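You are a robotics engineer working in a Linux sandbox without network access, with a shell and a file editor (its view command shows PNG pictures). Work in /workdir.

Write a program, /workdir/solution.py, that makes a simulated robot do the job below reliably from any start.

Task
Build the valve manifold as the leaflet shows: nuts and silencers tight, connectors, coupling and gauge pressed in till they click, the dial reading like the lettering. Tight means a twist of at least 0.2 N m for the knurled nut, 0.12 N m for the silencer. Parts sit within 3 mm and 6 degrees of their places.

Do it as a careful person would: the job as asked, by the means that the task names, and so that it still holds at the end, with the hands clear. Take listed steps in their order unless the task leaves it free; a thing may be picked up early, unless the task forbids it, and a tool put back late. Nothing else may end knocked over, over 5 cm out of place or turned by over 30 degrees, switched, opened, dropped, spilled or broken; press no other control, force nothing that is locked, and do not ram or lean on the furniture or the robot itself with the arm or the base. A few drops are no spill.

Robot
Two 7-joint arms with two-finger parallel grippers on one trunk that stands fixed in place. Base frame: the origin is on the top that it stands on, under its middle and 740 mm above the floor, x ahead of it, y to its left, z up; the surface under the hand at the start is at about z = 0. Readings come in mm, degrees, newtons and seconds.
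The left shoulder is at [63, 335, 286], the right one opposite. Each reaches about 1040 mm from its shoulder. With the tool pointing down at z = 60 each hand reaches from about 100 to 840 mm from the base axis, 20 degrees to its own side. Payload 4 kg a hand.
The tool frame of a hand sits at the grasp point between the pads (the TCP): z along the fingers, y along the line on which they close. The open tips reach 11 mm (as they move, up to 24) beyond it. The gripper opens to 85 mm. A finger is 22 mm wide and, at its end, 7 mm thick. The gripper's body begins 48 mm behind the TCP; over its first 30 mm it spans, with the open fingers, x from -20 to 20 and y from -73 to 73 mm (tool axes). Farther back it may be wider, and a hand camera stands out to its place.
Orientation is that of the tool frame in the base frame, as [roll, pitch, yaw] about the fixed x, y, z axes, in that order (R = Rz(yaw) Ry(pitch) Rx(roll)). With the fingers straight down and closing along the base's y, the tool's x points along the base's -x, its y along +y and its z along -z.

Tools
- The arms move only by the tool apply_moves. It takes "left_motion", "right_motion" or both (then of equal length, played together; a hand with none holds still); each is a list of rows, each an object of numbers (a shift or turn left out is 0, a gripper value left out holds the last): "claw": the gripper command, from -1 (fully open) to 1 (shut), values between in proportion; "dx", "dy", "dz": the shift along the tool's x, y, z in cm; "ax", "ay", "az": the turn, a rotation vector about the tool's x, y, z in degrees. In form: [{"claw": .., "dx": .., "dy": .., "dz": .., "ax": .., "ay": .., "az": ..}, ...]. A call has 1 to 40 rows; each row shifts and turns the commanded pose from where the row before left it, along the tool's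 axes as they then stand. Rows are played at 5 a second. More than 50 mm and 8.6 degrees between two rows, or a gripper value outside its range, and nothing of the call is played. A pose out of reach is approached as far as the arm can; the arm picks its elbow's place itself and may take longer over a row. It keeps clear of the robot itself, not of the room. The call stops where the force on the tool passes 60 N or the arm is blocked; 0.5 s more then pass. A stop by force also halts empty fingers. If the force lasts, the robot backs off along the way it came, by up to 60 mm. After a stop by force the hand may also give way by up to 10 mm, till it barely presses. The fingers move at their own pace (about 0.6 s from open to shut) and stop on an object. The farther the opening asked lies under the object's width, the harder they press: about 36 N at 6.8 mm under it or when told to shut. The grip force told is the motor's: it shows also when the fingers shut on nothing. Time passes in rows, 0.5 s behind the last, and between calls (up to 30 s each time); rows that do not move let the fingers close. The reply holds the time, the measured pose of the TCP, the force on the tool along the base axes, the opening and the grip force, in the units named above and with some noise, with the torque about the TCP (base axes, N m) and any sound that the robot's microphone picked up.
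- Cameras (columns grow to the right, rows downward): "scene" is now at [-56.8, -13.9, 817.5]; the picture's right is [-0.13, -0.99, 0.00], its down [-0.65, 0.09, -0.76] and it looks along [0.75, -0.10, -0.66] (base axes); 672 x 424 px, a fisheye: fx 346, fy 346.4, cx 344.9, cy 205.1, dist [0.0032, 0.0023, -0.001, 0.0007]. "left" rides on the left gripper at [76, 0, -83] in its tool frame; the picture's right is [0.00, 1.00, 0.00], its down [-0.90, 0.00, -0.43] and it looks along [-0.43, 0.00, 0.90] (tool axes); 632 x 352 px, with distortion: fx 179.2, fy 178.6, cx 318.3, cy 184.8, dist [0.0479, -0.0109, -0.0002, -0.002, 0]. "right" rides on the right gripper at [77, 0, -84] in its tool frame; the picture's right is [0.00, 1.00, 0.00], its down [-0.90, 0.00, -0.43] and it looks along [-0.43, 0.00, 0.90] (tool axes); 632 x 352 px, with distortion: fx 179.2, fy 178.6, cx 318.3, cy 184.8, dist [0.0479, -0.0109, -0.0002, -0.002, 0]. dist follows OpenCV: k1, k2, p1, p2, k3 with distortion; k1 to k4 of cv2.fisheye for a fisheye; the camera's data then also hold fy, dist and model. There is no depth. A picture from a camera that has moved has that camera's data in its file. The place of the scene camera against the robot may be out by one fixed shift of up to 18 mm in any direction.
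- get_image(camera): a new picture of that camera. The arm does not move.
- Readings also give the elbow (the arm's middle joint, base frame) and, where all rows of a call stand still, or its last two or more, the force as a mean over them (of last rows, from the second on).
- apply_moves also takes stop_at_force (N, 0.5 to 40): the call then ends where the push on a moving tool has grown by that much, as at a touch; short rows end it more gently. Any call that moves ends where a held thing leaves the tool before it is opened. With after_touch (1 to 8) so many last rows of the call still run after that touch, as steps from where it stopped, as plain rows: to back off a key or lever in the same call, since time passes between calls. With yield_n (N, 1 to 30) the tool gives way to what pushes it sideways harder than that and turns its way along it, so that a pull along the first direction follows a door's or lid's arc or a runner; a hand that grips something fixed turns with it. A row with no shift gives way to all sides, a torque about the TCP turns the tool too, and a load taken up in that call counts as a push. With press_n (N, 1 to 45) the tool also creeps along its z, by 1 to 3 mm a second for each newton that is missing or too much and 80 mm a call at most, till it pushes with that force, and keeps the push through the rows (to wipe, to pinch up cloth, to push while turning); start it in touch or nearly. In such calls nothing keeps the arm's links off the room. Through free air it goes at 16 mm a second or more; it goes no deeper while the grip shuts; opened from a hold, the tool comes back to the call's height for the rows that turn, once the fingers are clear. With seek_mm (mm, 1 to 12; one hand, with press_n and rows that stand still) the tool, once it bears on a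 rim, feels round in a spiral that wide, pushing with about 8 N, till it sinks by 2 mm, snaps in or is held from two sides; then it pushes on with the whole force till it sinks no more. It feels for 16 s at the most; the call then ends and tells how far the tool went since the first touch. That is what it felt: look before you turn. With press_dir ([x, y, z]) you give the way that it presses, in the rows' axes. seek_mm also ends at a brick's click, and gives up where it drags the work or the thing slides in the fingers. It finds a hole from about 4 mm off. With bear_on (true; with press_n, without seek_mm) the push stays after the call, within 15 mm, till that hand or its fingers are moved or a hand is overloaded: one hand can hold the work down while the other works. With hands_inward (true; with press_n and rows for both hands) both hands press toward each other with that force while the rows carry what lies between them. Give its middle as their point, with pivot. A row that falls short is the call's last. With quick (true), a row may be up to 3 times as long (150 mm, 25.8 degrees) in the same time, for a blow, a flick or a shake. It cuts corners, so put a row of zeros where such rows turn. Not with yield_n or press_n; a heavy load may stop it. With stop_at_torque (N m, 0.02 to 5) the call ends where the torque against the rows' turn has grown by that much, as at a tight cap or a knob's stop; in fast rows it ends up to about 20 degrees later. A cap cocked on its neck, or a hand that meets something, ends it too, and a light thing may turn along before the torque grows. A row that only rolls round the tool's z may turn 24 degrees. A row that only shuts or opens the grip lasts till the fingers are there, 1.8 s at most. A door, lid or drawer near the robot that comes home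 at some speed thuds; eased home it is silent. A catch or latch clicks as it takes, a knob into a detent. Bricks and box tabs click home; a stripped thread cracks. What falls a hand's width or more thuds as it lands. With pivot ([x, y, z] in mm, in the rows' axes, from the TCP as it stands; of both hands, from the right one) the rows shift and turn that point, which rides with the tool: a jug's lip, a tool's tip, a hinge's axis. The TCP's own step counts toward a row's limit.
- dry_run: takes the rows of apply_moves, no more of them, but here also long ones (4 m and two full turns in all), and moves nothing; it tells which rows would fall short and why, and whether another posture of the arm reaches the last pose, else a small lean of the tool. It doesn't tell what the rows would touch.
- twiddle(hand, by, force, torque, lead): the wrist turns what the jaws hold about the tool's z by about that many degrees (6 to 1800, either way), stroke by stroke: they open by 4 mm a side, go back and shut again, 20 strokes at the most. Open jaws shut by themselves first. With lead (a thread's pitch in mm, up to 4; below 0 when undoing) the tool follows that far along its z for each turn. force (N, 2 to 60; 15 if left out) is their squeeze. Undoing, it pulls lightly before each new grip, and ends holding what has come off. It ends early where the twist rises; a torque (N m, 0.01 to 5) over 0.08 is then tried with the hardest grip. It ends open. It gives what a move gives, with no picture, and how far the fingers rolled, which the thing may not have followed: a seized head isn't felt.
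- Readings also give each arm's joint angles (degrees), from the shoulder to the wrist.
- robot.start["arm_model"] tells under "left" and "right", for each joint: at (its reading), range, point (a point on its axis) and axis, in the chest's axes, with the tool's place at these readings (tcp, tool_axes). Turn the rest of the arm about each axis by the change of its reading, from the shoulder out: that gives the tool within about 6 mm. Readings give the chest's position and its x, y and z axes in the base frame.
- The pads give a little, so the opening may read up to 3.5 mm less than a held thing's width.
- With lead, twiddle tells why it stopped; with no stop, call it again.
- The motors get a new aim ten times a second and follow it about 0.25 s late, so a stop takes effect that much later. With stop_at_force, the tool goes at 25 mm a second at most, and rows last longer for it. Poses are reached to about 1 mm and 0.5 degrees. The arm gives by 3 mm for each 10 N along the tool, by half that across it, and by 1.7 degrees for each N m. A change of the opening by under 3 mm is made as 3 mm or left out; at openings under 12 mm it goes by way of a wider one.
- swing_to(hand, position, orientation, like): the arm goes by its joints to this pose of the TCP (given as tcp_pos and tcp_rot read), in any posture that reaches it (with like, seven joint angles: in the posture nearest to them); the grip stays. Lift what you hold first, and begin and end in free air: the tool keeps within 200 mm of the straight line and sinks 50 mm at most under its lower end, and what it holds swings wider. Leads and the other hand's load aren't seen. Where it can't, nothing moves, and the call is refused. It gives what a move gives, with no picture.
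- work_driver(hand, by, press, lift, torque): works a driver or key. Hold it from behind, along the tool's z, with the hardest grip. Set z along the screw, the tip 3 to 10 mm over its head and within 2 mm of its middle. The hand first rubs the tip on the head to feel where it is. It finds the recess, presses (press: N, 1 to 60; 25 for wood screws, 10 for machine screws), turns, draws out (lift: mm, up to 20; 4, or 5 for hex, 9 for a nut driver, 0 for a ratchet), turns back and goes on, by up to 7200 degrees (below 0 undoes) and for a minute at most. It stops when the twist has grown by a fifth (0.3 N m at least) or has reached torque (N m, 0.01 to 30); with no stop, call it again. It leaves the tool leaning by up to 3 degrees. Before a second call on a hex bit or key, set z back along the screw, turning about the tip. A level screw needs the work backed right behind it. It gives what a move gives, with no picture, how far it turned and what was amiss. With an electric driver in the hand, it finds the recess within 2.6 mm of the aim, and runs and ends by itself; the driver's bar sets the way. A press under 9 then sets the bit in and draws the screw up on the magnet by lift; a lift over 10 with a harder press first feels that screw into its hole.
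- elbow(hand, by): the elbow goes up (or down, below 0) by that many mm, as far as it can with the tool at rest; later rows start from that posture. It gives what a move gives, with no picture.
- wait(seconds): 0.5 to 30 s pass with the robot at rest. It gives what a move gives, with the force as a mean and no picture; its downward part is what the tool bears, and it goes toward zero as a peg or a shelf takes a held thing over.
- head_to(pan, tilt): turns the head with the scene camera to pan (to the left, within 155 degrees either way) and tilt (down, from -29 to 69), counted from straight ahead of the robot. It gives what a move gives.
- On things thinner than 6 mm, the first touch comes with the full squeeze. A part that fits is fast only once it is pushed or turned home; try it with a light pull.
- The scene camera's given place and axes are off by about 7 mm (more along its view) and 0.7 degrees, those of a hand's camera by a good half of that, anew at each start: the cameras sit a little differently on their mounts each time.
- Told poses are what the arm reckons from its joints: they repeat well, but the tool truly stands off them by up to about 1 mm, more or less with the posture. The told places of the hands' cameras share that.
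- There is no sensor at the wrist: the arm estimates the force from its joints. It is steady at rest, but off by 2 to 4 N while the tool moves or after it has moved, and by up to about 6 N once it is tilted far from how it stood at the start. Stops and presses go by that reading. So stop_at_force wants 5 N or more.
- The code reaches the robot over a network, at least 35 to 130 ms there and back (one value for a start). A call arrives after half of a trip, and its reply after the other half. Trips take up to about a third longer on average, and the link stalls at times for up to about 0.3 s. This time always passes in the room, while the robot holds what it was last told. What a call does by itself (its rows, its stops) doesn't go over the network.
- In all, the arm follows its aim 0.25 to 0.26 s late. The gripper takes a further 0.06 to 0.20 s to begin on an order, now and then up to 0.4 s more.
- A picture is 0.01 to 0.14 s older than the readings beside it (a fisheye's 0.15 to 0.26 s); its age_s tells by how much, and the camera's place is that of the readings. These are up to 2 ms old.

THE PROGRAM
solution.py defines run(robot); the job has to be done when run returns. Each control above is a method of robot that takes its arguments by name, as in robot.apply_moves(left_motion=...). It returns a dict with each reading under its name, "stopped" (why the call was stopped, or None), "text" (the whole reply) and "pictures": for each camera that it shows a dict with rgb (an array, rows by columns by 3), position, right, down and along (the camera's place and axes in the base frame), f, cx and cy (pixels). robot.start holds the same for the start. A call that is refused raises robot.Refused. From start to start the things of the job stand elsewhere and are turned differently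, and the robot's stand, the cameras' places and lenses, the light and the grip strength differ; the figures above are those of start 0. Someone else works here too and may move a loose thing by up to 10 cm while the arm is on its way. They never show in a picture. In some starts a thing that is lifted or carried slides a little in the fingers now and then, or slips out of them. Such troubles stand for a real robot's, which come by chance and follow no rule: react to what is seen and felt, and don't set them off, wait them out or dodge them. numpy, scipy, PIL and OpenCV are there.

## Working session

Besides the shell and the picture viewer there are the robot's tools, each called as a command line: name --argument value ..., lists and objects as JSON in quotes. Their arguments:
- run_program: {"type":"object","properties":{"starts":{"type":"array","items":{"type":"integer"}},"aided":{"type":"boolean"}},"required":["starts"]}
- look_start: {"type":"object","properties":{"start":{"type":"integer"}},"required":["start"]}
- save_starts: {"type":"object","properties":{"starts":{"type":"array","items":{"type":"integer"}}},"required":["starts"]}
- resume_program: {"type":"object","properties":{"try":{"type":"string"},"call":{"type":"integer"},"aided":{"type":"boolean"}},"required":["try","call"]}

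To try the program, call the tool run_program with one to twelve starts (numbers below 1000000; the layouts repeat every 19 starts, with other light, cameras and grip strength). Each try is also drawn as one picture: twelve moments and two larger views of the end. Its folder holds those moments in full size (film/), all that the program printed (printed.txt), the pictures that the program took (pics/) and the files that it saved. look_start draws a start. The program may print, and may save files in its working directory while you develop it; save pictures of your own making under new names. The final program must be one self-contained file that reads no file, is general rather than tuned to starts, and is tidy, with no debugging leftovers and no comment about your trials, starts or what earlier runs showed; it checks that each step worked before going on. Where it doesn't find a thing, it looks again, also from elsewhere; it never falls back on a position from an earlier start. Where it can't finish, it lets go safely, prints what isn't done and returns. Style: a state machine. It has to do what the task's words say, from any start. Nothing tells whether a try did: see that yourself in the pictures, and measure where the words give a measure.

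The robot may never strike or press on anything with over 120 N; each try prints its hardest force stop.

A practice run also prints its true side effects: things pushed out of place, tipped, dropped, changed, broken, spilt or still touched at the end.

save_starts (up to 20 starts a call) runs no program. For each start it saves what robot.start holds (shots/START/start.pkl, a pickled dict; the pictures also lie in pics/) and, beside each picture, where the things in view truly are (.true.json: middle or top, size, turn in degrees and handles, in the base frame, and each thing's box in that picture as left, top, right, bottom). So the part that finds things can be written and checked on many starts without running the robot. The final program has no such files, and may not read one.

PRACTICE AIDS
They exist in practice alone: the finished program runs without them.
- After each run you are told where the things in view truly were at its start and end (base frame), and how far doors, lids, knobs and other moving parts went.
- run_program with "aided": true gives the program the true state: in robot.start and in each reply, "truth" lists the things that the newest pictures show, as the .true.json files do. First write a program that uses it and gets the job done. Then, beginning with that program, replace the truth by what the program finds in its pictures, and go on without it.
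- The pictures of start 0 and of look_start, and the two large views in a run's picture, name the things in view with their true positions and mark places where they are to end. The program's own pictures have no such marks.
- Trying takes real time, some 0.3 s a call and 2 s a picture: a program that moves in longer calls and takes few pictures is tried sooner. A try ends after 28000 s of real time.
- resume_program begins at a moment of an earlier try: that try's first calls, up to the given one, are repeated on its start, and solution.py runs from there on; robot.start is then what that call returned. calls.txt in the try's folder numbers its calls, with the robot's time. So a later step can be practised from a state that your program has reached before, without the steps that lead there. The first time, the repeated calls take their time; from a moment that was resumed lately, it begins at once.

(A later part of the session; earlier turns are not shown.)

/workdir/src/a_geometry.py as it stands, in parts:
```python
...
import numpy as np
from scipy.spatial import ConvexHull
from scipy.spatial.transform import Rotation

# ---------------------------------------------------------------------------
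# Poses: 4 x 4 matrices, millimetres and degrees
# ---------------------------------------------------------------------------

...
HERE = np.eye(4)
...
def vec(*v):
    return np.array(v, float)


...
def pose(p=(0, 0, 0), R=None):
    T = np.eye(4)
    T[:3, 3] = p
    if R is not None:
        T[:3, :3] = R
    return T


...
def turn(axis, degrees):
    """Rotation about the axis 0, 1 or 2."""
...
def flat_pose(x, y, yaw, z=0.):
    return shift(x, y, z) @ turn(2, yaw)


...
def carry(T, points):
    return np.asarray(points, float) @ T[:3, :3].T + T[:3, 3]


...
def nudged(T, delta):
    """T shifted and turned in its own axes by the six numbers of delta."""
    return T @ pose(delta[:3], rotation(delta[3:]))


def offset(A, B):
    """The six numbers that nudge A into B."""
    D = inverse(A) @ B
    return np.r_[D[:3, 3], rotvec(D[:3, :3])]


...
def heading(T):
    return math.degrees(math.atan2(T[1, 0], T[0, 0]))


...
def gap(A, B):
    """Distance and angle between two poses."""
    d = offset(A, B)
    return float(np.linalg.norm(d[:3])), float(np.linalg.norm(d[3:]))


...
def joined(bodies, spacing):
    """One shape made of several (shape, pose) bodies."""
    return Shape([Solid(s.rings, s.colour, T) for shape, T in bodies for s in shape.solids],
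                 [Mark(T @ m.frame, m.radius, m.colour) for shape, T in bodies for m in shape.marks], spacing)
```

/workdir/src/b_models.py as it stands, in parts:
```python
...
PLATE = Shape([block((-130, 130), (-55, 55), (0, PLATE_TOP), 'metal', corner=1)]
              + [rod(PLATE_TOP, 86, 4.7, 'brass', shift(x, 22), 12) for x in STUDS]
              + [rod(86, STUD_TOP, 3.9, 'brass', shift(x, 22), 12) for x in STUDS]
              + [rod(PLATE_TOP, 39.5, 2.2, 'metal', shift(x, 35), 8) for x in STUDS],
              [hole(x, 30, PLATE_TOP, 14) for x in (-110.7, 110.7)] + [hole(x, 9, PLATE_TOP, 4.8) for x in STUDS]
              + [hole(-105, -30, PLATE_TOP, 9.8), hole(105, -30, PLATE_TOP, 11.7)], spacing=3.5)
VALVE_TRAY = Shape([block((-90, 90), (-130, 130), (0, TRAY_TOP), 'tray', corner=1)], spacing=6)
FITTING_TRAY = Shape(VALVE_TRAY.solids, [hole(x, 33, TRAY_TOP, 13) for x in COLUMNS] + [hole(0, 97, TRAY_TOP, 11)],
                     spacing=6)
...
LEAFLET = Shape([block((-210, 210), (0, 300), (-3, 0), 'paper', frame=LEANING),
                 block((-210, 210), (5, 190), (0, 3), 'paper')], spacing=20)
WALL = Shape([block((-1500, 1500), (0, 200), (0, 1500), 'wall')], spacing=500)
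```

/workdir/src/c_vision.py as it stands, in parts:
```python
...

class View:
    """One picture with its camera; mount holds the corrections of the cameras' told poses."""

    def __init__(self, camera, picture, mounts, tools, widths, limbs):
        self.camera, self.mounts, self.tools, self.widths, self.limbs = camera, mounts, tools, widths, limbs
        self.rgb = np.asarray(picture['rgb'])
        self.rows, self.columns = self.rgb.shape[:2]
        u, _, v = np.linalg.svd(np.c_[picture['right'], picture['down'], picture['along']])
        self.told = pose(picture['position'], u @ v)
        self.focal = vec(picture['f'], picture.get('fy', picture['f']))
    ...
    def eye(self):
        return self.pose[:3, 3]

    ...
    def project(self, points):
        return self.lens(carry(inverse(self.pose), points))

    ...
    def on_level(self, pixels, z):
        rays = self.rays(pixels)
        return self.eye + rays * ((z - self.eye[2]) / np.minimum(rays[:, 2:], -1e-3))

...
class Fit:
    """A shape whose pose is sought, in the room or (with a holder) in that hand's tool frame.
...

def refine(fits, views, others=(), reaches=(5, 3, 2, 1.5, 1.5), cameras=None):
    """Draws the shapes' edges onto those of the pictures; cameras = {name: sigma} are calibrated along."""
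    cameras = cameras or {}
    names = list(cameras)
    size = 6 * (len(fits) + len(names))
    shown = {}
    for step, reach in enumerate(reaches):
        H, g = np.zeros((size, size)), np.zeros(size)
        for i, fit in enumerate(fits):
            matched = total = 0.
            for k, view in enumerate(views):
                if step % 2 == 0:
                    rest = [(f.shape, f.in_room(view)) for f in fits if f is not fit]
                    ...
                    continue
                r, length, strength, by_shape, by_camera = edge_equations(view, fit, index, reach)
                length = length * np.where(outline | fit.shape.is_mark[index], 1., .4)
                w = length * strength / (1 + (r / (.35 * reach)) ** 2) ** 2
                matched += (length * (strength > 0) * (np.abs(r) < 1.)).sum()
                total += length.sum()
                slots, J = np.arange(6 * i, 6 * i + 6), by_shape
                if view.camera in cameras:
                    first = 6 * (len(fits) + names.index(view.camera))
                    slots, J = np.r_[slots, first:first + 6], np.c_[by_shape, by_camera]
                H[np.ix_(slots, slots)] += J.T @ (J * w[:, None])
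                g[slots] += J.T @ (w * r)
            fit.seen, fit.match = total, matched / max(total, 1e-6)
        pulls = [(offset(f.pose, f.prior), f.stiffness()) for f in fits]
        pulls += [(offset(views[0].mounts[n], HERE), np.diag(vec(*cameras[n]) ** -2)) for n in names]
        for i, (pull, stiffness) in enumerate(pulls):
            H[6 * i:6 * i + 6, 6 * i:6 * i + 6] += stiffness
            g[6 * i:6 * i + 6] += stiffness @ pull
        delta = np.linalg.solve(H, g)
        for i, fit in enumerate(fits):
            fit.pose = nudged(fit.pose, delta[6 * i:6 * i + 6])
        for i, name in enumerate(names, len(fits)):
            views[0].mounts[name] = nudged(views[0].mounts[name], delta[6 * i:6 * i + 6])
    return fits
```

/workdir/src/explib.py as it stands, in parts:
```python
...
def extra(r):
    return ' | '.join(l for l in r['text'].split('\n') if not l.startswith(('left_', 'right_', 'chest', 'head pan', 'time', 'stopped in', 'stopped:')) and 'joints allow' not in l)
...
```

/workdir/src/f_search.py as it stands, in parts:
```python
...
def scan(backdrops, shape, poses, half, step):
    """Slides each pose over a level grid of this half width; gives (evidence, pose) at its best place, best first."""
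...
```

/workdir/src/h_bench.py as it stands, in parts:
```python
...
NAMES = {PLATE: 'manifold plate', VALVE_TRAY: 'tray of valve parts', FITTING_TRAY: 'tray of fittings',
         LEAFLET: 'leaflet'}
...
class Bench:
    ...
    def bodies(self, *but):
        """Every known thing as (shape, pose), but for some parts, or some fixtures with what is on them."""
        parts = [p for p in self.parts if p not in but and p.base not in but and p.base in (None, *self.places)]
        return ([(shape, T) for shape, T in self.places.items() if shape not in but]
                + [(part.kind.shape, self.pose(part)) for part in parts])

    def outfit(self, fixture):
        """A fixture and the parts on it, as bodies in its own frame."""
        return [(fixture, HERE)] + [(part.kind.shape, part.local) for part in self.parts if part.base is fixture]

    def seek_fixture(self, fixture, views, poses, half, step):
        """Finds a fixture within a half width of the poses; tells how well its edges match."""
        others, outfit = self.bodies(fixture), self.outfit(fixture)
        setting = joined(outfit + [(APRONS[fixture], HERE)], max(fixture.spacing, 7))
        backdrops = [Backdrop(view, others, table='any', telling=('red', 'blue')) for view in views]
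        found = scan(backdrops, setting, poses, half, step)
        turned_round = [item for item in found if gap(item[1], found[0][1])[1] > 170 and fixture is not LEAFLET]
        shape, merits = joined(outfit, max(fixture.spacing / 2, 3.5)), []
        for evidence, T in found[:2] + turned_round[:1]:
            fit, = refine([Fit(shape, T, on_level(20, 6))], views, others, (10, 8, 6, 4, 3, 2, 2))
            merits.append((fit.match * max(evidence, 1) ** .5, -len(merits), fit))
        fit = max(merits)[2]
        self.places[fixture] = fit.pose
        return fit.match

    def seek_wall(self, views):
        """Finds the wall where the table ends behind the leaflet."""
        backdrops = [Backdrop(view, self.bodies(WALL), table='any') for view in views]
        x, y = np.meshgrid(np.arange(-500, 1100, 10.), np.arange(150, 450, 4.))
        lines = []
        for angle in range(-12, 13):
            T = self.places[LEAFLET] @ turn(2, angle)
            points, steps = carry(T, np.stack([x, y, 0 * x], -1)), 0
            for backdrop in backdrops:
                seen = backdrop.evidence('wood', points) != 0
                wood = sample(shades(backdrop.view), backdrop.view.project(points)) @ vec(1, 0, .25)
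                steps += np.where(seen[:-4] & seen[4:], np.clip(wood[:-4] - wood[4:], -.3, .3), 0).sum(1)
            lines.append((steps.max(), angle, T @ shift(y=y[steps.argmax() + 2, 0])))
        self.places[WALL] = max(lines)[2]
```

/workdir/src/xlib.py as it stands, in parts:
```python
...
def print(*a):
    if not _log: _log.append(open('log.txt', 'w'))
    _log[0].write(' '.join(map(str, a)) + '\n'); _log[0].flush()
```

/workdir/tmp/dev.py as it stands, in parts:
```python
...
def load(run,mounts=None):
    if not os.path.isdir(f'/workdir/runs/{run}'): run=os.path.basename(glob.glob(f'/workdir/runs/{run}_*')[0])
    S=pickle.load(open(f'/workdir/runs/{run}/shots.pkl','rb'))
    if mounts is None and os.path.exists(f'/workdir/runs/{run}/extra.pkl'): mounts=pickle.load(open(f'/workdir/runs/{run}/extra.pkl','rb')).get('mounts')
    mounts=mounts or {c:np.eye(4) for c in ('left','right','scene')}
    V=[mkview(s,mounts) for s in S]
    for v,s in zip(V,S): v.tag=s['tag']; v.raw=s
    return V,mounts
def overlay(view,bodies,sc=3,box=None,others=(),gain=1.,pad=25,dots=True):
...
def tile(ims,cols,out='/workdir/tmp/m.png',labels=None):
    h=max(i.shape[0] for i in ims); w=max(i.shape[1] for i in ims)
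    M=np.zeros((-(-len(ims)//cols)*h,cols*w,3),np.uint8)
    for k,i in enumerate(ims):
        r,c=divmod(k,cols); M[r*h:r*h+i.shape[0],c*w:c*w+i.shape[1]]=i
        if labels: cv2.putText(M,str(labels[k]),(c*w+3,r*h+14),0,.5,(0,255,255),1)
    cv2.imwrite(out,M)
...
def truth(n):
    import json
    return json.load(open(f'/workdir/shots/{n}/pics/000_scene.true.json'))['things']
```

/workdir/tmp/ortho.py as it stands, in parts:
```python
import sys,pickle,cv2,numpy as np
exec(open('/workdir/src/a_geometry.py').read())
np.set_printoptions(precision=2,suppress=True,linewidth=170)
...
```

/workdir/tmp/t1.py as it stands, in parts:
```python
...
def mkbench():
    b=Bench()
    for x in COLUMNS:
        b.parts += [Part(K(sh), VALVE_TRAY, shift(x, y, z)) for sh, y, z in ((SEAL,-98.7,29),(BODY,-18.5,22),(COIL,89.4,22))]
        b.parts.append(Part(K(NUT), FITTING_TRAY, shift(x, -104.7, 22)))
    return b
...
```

```bash
cd /workdir && cat >> tmp/dev.py <<'E'
def close(n,calibrated=False):
    run=os.path.basename(glob.glob(f'/workdir/runs/01[67]_start{57+n}')[0])
    V,m=load(run,None if calibrated else {c:np.eye(4) for c in ('left','right','scene')})
    return V,m,pickle.load(open(f'/workdir/runs/{run}/extra.pkl','rb'))['places']
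E
python - <<'E'
exec(open('/workdir/tmp/dev.py').read())
ims=[]
for n in (1,8,16):
    V,m,P=close(n,True)
    print([round(v.raw['pic']['age_s'],2) for v in V])
    ims+=[overlay(v,[(PLATE,P['manifold plate'])],440,'auto') for v in V if v.tag=='plate']
tile(ims,4)
E
```

```text
[0.26, 0.24, 0.23, 0.03, 0.04, 0.03, 0.03, 0.04, 0.04, 0.04, 0.04, 0.01, 0.04]
[0.21, 0.23, 0.23, 0.05, 0.03, 0.03, 0.04, 0.03, 0.06, 0.03, 0.05, 0.03, 0.03]
[0.16, 0.18, 0.17, 0.03, 0.04, 0.05, 0.02, 0.03, 0.04, 0.03, 0.02, 0.04, 0.02]
```

View /workdir/tmp/m.png

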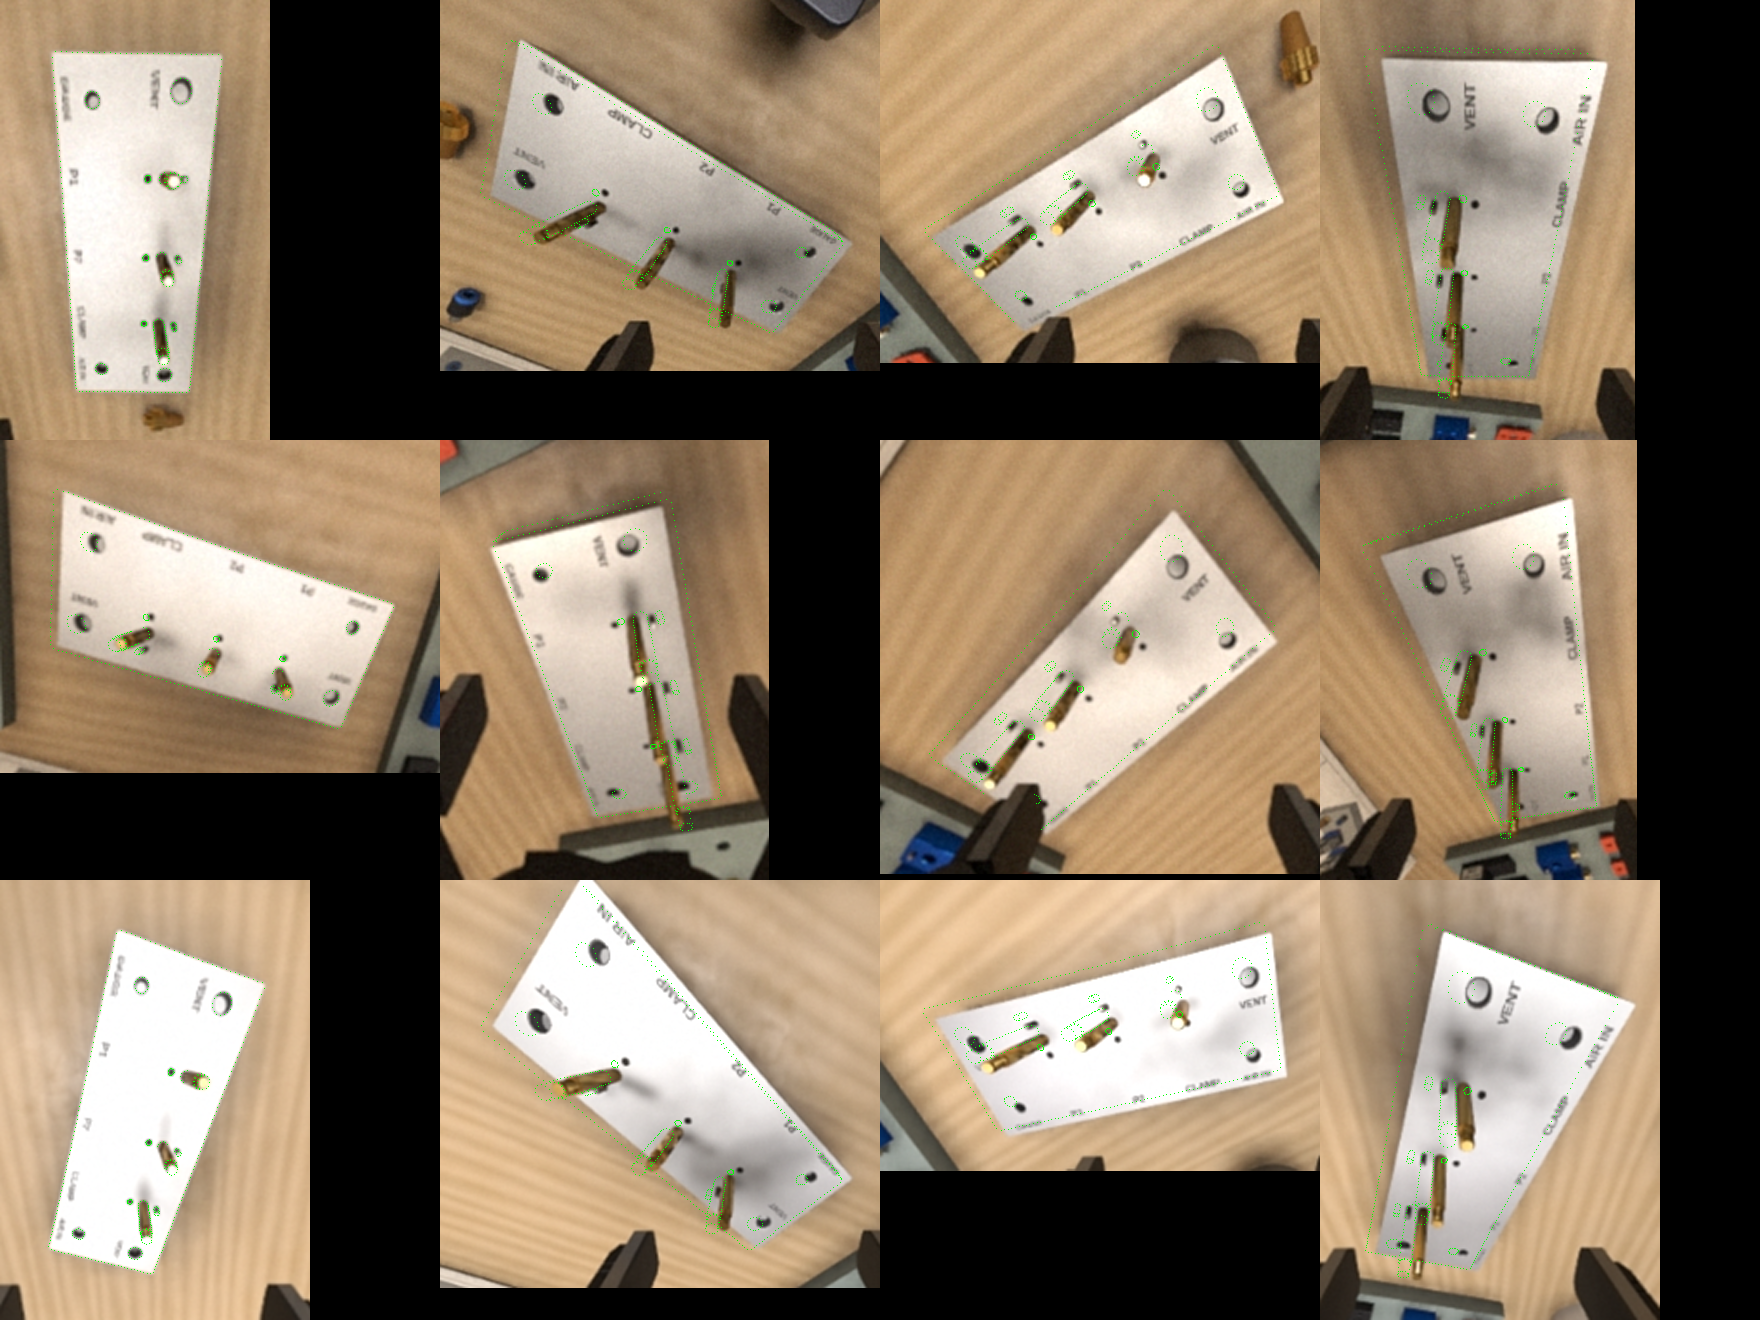

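```bash
cd /workdir && cat >> src/c_vision.py <<'E'


def calibrate(views, fit, sightings, others):
    """Corrects a hand camera's mount from pictures of one shape; sightings are its poses as each alone shows it."""
    camera, mounts, corners = views[0].camera, views[0].mounts, fit.shape.solids[0].corners
    pixels = [view.project(carry(T, corners)) for view, T in zip(views, sightings)]

    def errors(x):
        mounts[camera], fit.pose = nudged(HERE, x[:6] * MOUNT_ERROR), fit.prior @ flat_pose(*x[6:])
        misses = [view.project(carry(fit.pose, corners)) - seen for view, seen in zip(views, pixels)]
        return np.r_[np.ravel(misses) / 3, x[:6]]
    errors(least_squares(errors, np.zeros(9), loss='soft_l1').x)
    refine([fit], views, others, (5, 4, 3, 3, 2, 2, 1.5, 1.5, 1.5), [camera])
E
python - <<'E'
p='src/c_vision.py'; s=open(p).read()
s=s.replace("class View:\n","MOUNT_ERROR = vec(5, 5, 6, .6, .6, .6)\n\n\nclass View:\n")
s=s.replace("# ---------------------------------------------------------------------------\n\nMOUNT","# ---------------------------------------------------------------------------\n\nMOUNT")
s=s.replace('''reaches=(5, 3, 2, 1.5, 1.5), cameras=None):
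    """Draws the shapes' edges onto those of the pictures; cameras = {name: sigma} are calibrated along."""
    cameras = cameras or {}
    names = list(cameras)
    size = 6 * (len(fits) + len(names))''','''reaches=(5, 3, 2, 1.5, 1.5), cameras=()):
    """Draws the shapes' edges onto those of the pictures; the mounts of the named cameras are corrected along."""
    size = 6 * (len(fits) + len(cameras))''')
s=s.replace("names.index(view.camera)","cameras.index(view.camera)").replace("np.diag(vec(*cameras[n]) ** -2)) for n in names]","np.diag(MOUNT_ERROR ** -2)) for n in cameras]").replace("enumerate(names, len(fits))","enumerate(cameras, len(fits))")
open(p,'w').write(s)
p='src/a_geometry.py'; s=open(p).read()
s=s.replace("from scipy.spatial import","from scipy.optimize import least_squares\nfrom scipy.spatial import")
open(p,'w').write(s)
E
cat > tmp/t2.py <<'E'
exec(open('/workdir/tmp/t1.py').read().split("SV=")[0])
out={}
for n in range(19):
    V,m,P=close(n); b=mkbench(); t=time.time()
    S=[v for v in V if v.tag=='scene']; W=[v for v in V if v.tag=='plate']
    for f in (LEAFLET,VALVE_TRAY,PLATE,FITTING_TRAY): b.seek_fixture(f,S,[flat_pose(400,100,a) for a in range(-180,180,6)],(450,750),10)
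    b.seek_wall(S); scene=dict(b.places); t=time.time()
    ms=[];sg=[]
    for k,v in enumerate(W):
        T=b.places[PLATE]
        ms.append(b.seek_fixture(PLATE,[v],[T@turn(2,a+c) for a in ((0,180) if k==0 else (0,)) for c in (range(-9,10,3) if k==0 else (0,))],80 if k==0 else 25,4)); sg.append(b.places[PLATE])
    f=Fit(PLATE,sg[0],on_level(10,3)); calibrate(W,f,sg,b.bodies(PLATE)); b.places[PLATE]=f.pose
    tp=[k for k in truth(n) if k['name']=='valve manifold'][0]
    WB=[v for v in V if v.tag in('B','Bc')]; T=b.places[FITTING_TRAY]
    mb=b.seek_fixture(FITTING_TRAY,WB[:1],[T@turn(2,a+c) for a in (0,180) for c in range(-9,10,3)],80,5)
    g,=refine([Fit(joined(b.outfit(FITTING_TRAY),3),b.places[FITTING_TRAY],on_level(5,2))],WB,b.bodies(FITTING_TRAY)); b.places[FITTING_TRAY]=g.pose
    print(n,np.round(ms,2),round(f.match,2),(f.pose[:2,3]-tp['centre'][:2]).round(1),round(heading(f.pose)-tp['yaw'],1),offset(HERE,m[W[0].camera]),'B',round(mb,2),round(g.match,2),g.pose[:2,3].round(1),round(heading(g.pose),1),round(time.time()-t,1),flush=True)
    out[n]=dict(mounts=m,places={NAMES.get(k,'wall'):T for k,T in b.places.items()},scene={NAMES.get(k,'wall'):T for k,T in scene.items()})
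pickle.dump(out,open('/workdir/tmp/close.pkl','wb'))
E
python tmp/t2.py
```

```text
0 [0.65 0.43 0.42 0.35] 0.9 [0.2 2. ] 0.0 [ 1.13 -0.56  5.8   0.16  0.3  -0.18] B 0.88 0.83 [ 326.8 -399.1] -90.4 1.5
1 [0.94 0.91 0.95 0.83] 0.95 [0.4 0.8] -0.1 [-1.31 -2.43  0.54  0.02 -0.61  0.19] B 0.9 0.76 [ 276.5 -349.9] -90.5 1.5
2 [0.96 0.85 0.92 0.93] 0.95 [-0.4 -0. ] -0.4 [-0.12  5.48  1.08 -0.06 -0.09 -0.01] B 0.83 0.84 [ 325.3 -300.6] -90.0 1.5
3 [0.66 0.73 0.67 0.58] 0.96 [-1.1 -1.4] 0.1 [ 2.19  0.19 -4.77 -0.31 -0.1   0.24] B 0.84 0.84 [ 323.2 -500.3] -90.2 1.4
4 [0.94 0.87 0.79 0.66] 0.92 [-1.2 -0.3] -0.4 [ 0.96 -1.92  2.93 -0.43 -0.01  0.51] B 0.85 0.75 [233.2  42.2] -132.4 1.4
5 [0.85 0.79 0.76 0.81] 0.92 [-0.4  0.1] -0.1 [-1.98 -1.9  -3.29 -0.38 -0.11 -0.24] B 0.81 0.79 [ 274.5 -250.5] -90.2 1.4
6 [0.93 0.76 0.94 0.47] 0.77 [-1.2 -1.9] 0.9 [ 1.11 -4.72 -4.03 -0.42  0.28 -0.52] B 0.73 0.64 [230.1  50.1] -134.2 1.4
7 [0.86 0.65 0.88 0.51] 0.89 [ 1.8 -0.5] 0.2 [ 2.16 -4.94 -5.05 -0.24 -0.11  0.03] B 0.73 0.64 [ 276.1 -250.2] 89.9 1.5
8 [0.42 0.59 0.6  0.49] 0.92 [ 0.5 -0.4] -0.7 [  1.24   0.96 -10.62   0.53  -0.37   0.02] B 0.79 0.78 [229.9  52.5] -135.2 1.6
9 [0.76 0.65 0.66 0.82] 0.92 [1.2 0.9] -0.4 [ 3.36 -6.62  2.16 -0.12  0.27 -0.04] B 0.95 0.84 [ 325.6 -499.9] -90.2 1.6
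10 [0.93 0.94 0.94 0.91] 0.94 [-0.5 -0.3] 0.3 [-1.68 -2.76 -0.78 -0.15  0.06  0.52] B 0.8 0.78 [230.  52.] -135.0 1.6
11 [0.87 0.67 0.82 0.59] 0.95 [1.  1.3] -0.3 [-1.22 -3.7  -4.17 -0.47  0.15  0.25] B 0.87 0.85 [230.8  53.1] -135.2 1.6
12 [0.72 0.62 0.54 0.38] 0.96 [0.2 0.1] 0.5 [ 2.83  1.35  7.03 -0.04  0.15 -0.06] B 0.83 0.84 [230.   52.4] -134.8 1.5
13 [0.95 0.94 0.94 0.89] 0.93 [-1.2 -0.4] -0.2 [-2.    0.53  0.04 -0.05 -0.15  0.36] B 0.75 0.81 [229.3  53.3] -135.1 1.5
14 [0.81 0.49 0.75 0.71] 0.8 [-0.8  0.7] -0.0 [ 2.41  0.27 -3.   -0.43 -0.18 -0.21] B 0.59 0.71 [ 312.  -406.1] -92.8 1.5
15 [0.94 0.88 0.97 0.71] 0.95 [-0.9  0.3] -0.0 [ 2.26 -0.99 -2.27  0.13 -0.07 -0.16] B 0.92 0.93 [229.4  53.4] -135.2 1.5
16 [0.92 0.67 0.84 0.92] 0.96 [ 0.8 -0.1] 0.3 [-4.77 -0.8  -3.1   0.08 -0.22  0.25] B 0.85 0.78 [ 335.9 -320.9] -86.3 1.6
17 [0.56 0.42 0.48 0.45] 0.9 [0.2 0.5] -0.4 [ 0.39  2.16 -7.04  0.09  0.15  0.48] B 0.76 0.65 [ 277.2 -248.8] -90.0 1.5
18 [0.89 0.88 0.94 0.75] 0.87 [-1.5 -0.1] 0.2 [ 0.94 -0.62  2.28 -0.17 -0.26 -0.37] B 0.89 0.79 [242.7  59.8] -131.7 1.3
```

```bash
cd /workdir && cat >> tmp/dev.py <<'E'
def close2(n):
    C=pickle.load(open('/workdir/tmp/close.pkl','rb'))[n]
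    run=os.path.basename(glob.glob(f'/workdir/runs/01[67]_start{57+n}')[0])
    V,m=load(run,C['mounts']); inv={v:k for k,v in NAMES.items()}; inv['wall']=WALL
    return V,{inv[k]:T for k,T in C['places'].items()}
E
python - <<'E'
exec(open('/workdir/tmp/dev.py').read())
ims=[]
for n in (6,14):
    V,P=close2(n)
    ims+=[overlay(v,[(PLATE,P[PLATE])],440,'auto') for v in V if v.tag=='plate']
for n in (7,6,14,17):
    V,P=close2(n)
    ims+=[overlay(v,[(FITTING_TRAY,P[FITTING_TRAY])],440,'auto') for v in V if v.tag=='B'][:1]
tile(ims,4)
E
```

```text
(no output)
```

View /workdir/tmp/m.png

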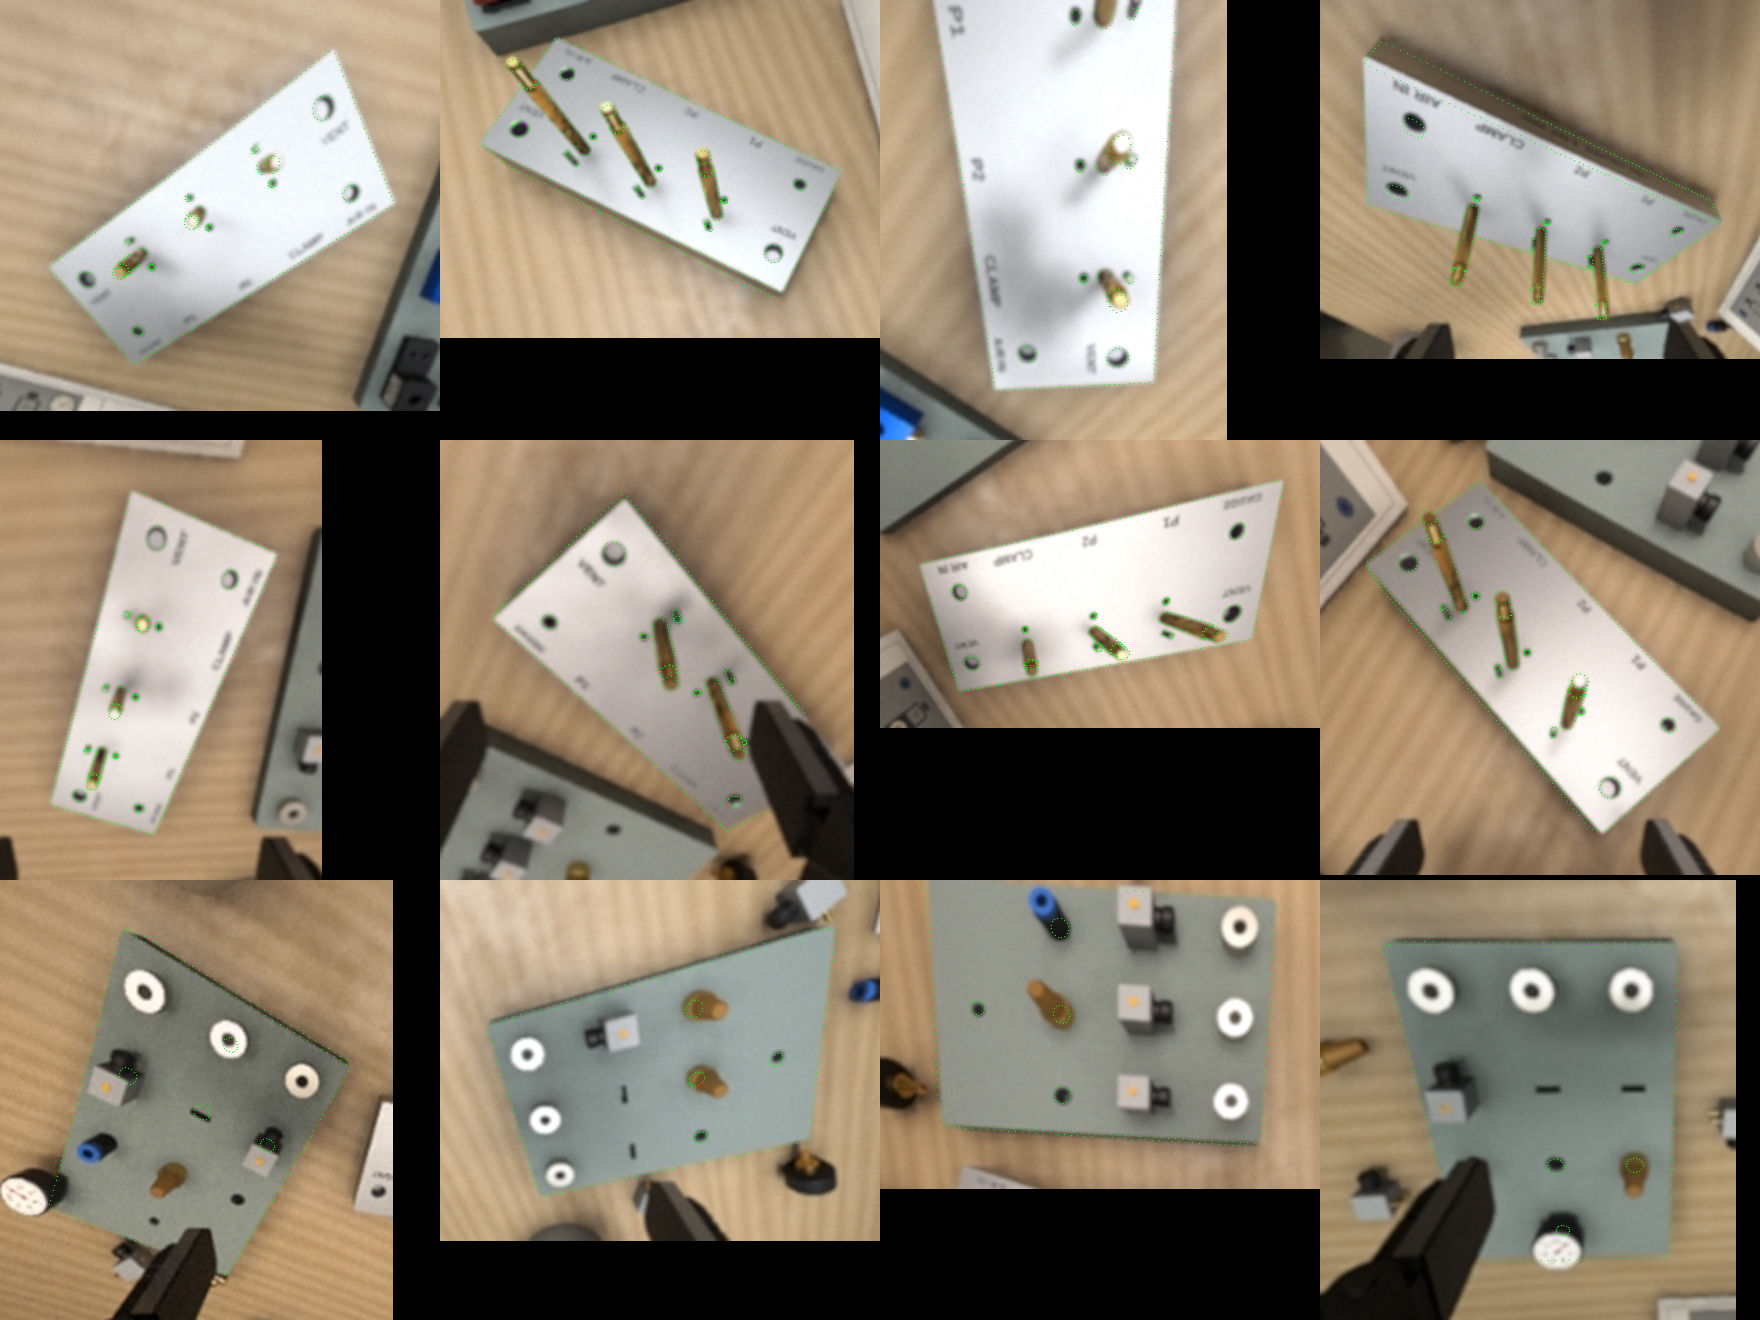

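```bash
cd /workdir && python - <<'E'
p='src/h_bench.py'; s=open(p).read()
old=s[s.index("        found = scan(backdrops, setting"):s.index("    def seek_wall")]
new='''        shape, fits = joined(outfit, max(fixture.spacing / 2, 3.5)), []
        for _, T in scan(backdrops, setting, poses, half, step)[:2]:
            fits += refine([Fit(shape, T, on_level(20, 6))], views, others, (10, 8, 6, 4, 3, 2, 2))
        fit = max(fits, key=lambda fit: fit.match)
        if fixture is not LEAFLET and any(gap(T, poses[0])[1] > 170 for T in poses):
            turned_round, = refine([Fit(shape, fit.pose @ turn(2, 180), on_level(5, 2))], views, others, (3, 2, 2))
            fit = max(fit, turned_round, key=lambda fit: fit.match)
        self.places[fixture] = fit.pose
        return fit.match

    def calibrate(self, views):
        """Corrects a hand camera's mount and the plate's place from pictures of the plate; tells their match."""
        shape, others = joined(self.outfit(PLATE), 3.5), self.bodies(PLATE)
        for half in (24, 8):
            sightings = []
            for view in views:
                self.seek_fixture(PLATE, [view], [self.places[PLATE]], half, 4)
                sightings.append(self.places[PLATE])
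            fit = Fit(shape, sightings[0], on_level(10, 3))
            fit_mount(views, fit, sightings, others)
            self.places[PLATE] = fit.pose
        return fit.match

'''
s=s.replace(old,new)
open(p,'w').write(s)
p='src/c_vision.py'; s=open(p).read()
s=s.replace("def calibrate(","def fit_mount(")
open(p,'w').write(s)
p='tmp/t2.py'; s=open(p).read()
old=s[s.index("    ms=[];sg=[]"):s.index("    tp=[")]
s=s.replace(old,'''    T=b.places[PLATE]; ms=b.seek_fixture(PLATE,W[:1],[T@turn(2,a+c) for a in (0,180) for c in range(-9,10,3)],80,5)
    mc=b.calibrate(W); f=Fit(PLATE,b.places[PLATE],on_level(1,1)); f.match=mc
''')
s=s.replace("print(n,","print(n,[round(gap(scene[k],b.places[k])[1]) for k in (PLATE,FITTING_TRAY)],")
open(p,'w').write(s)
E
python tmp/t2.py
```

```text
0 [0, 0] 0.67 0.9 [0.2 2. ] 0.0 [ 1.08 -0.62  5.83  0.15  0.31 -0.16] B 0.88 0.83 [ 326.7 -399.1] -90.4 2.6
1 [1, 1] 0.94 0.95 [0.4 0.8] -0.1 [-1.31 -2.43  0.53  0.02 -0.61  0.19] B 0.9 0.76 [ 276.5 -349.9] -90.5 2.7
2 [0, 0] 0.96 0.95 [-0.4 -0. ] -0.4 [-0.12  5.47  1.09 -0.06 -0.09 -0.01] B 0.83 0.84 [ 325.3 -300.6] -90.0 2.6
3 [0, 0] 0.68 0.96 [-1.1 -1.4] 0.1 [ 2.19  0.2  -4.76 -0.31 -0.1   0.24] B 0.84 0.84 [ 323.2 -500.3] -90.2 2.5
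4 [0, 1] 0.94 0.92 [-1.2 -0.3] -0.4 [ 0.94 -1.89  2.95 -0.43 -0.01  0.51] B 0.85 0.75 [233.2  42.2] -132.4 2.3
5 [0, 0] 0.85 0.92 [-0.4  0.1] -0.1 [-1.98 -1.9  -3.28 -0.38 -0.11 -0.24] B 0.81 0.79 [ 274.5 -250.5] -90.2 2.4
6 [5, 0] 0.93 0.79 [-1.2 -1.7] 0.7 [ 0.76 -4.22 -3.68 -0.34  0.26 -0.35] B 0.72 0.67 [229.8  50.5] -134.3 2.5
7 [0, 0] 0.86 0.89 [ 1.8 -0.5] 0.2 [ 2.16 -4.93 -5.04 -0.24 -0.11  0.02] B 0.83 0.86 [ 276.3 -250.3] -90.1 2.6
8 [0, 1] 0.46 0.92 [ 0.5 -0.4] -0.7 [  1.26   1.02 -10.61   0.54  -0.38   0.02] B 0.8 0.78 [229.9  52.6] -135.2 2.8
9 [0, 0] 0.73 0.92 [1.2 0.9] -0.4 [ 3.37 -6.61  2.17 -0.12  0.27 -0.04] B 0.95 0.84 [ 325.6 -499.9] -90.2 2.6
10 [1, 1] 0.92 0.94 [-0.5 -0.3] 0.3 [-1.68 -2.76 -0.78 -0.14  0.06  0.52] B 0.8 0.79 [230.  52.] -135.0 2.4
11 [1, 0] 0.87 0.95 [1.  1.3] -0.3 [-1.21 -3.7  -4.15 -0.47  0.15  0.24] B 0.85 0.85 [231.   52.9] -135.2 2.3
12 [1, 1] 0.71 0.96 [0.2 0.1] 0.5 [ 2.84  1.35  7.04 -0.04  0.15 -0.06] B 0.82 0.84 [230.   52.4] -134.8 2.4
13 [2, 0] 0.95 0.93 [-1.2 -0.4] -0.2 [-1.99  0.53  0.04 -0.05 -0.15  0.36] B 0.76 0.81 [229.3  53.3] -135.1 2.6
14 [0, 0] 0.81 0.81 [-0.8  0.7] -0.0 [ 2.37  0.2  -3.03 -0.45 -0.17 -0.2 ] B 0.59 0.71 [ 312. -406.] -92.8 2.6
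15 [1, 1] 0.93 0.95 [-0.9  0.3] -0.0 [ 2.25 -0.98 -2.24  0.13 -0.07 -0.16] B 0.92 0.93 [229.4  53.4] -135.2 2.6
16 [2, 2] 0.92 0.96 [ 0.8 -0.1] 0.3 [-4.78 -0.81 -3.1   0.08 -0.22  0.25] B 0.85 0.78 [ 335.9 -320.9] -86.3 2.6
17 [0, 1] 0.54 0.91 [0.3 0.5] -0.5 [ 0.42  2.81 -6.96  0.2   0.13  0.58] B 0.76 0.65 [ 277.2 -248.9] -90.1 2.5
18 [2, 0] 0.9 0.88 [-1.5 -0.1] 0.2 [ 0.94 -0.59  2.29 -0.16 -0.26 -0.36] B 0.89 0.79 [242.7  59.8] -131.7 2.4
```

```bash
cd /workdir; ls; ls src tmp runs | head -100; wc -l src/*.py
```

```text
pics
runs
shots
solution.py
src
start0
tmp
runs:
002_start1
003_start1
004_start16
005_start16
006_start16
007_start16
008_start19
008_start20
008_start21
008_start22
008_start23
008_start24
008_start25
008_start26
008_start27
008_start28
009_start29
009_start30
009_start31
009_start32
009_start33
009_start34
009_start35
009_start36
009_start37
010_start16
011_start16
012_start16
013_start16
014_start38
014_start39
014_start42
014_start50
015_start42
016_start57
016_start58
016_start59
016_start60
016_start61
016_start62
016_start63
016_start64
016_start65
016_start66
016_start67
016_start68
017_start69
017_start70
017_start71
017_start72
017_start73
017_start74
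017_start75

src:
a_geometry.py
b_models.py
c_vision.py
cam.py
d_arms.py
e1.py
e10.py
e11.py
e2.py
e3.py
e4.py
e5.py
e6.py
e7.py
e8.py
e9.py
e_rig.py
explib.py
f_search.py
g_plan.py
h_bench.py
x16.py
xlib.py

tmp:
c1.py
c2.py
c3.py
c4.py
c5.py
c6.py
c7.py
close.pkl
dev.py
g1.py
g2.py
k1.py
k2.py
k3.py
m.png
m004.pkl
m2.png
mont.py
o1.py
  292 src/a_geometry.py
   57 src/b_models.py
  231 src/c_vision.py
   17 src/cam.py
  133 src/d_arms.py
   36 src/e1.py
   62 src/e10.py
   82 src/e11.py
   43 src/e2.py
   28 src/e3.py
   20 src/e4.py
   21 src/e5.py
   15 src/e6.py
   60 src/e7.py
   58 src/e8.py
   67 src/e9.py
   84 src/e_rig.py
  120 src/explib.py
  129 src/f_search.py
  137 src/g_plan.py
   85 src/h_bench.py
    2 src/x16.py
   23 src/xlib.py
 1802 total
```

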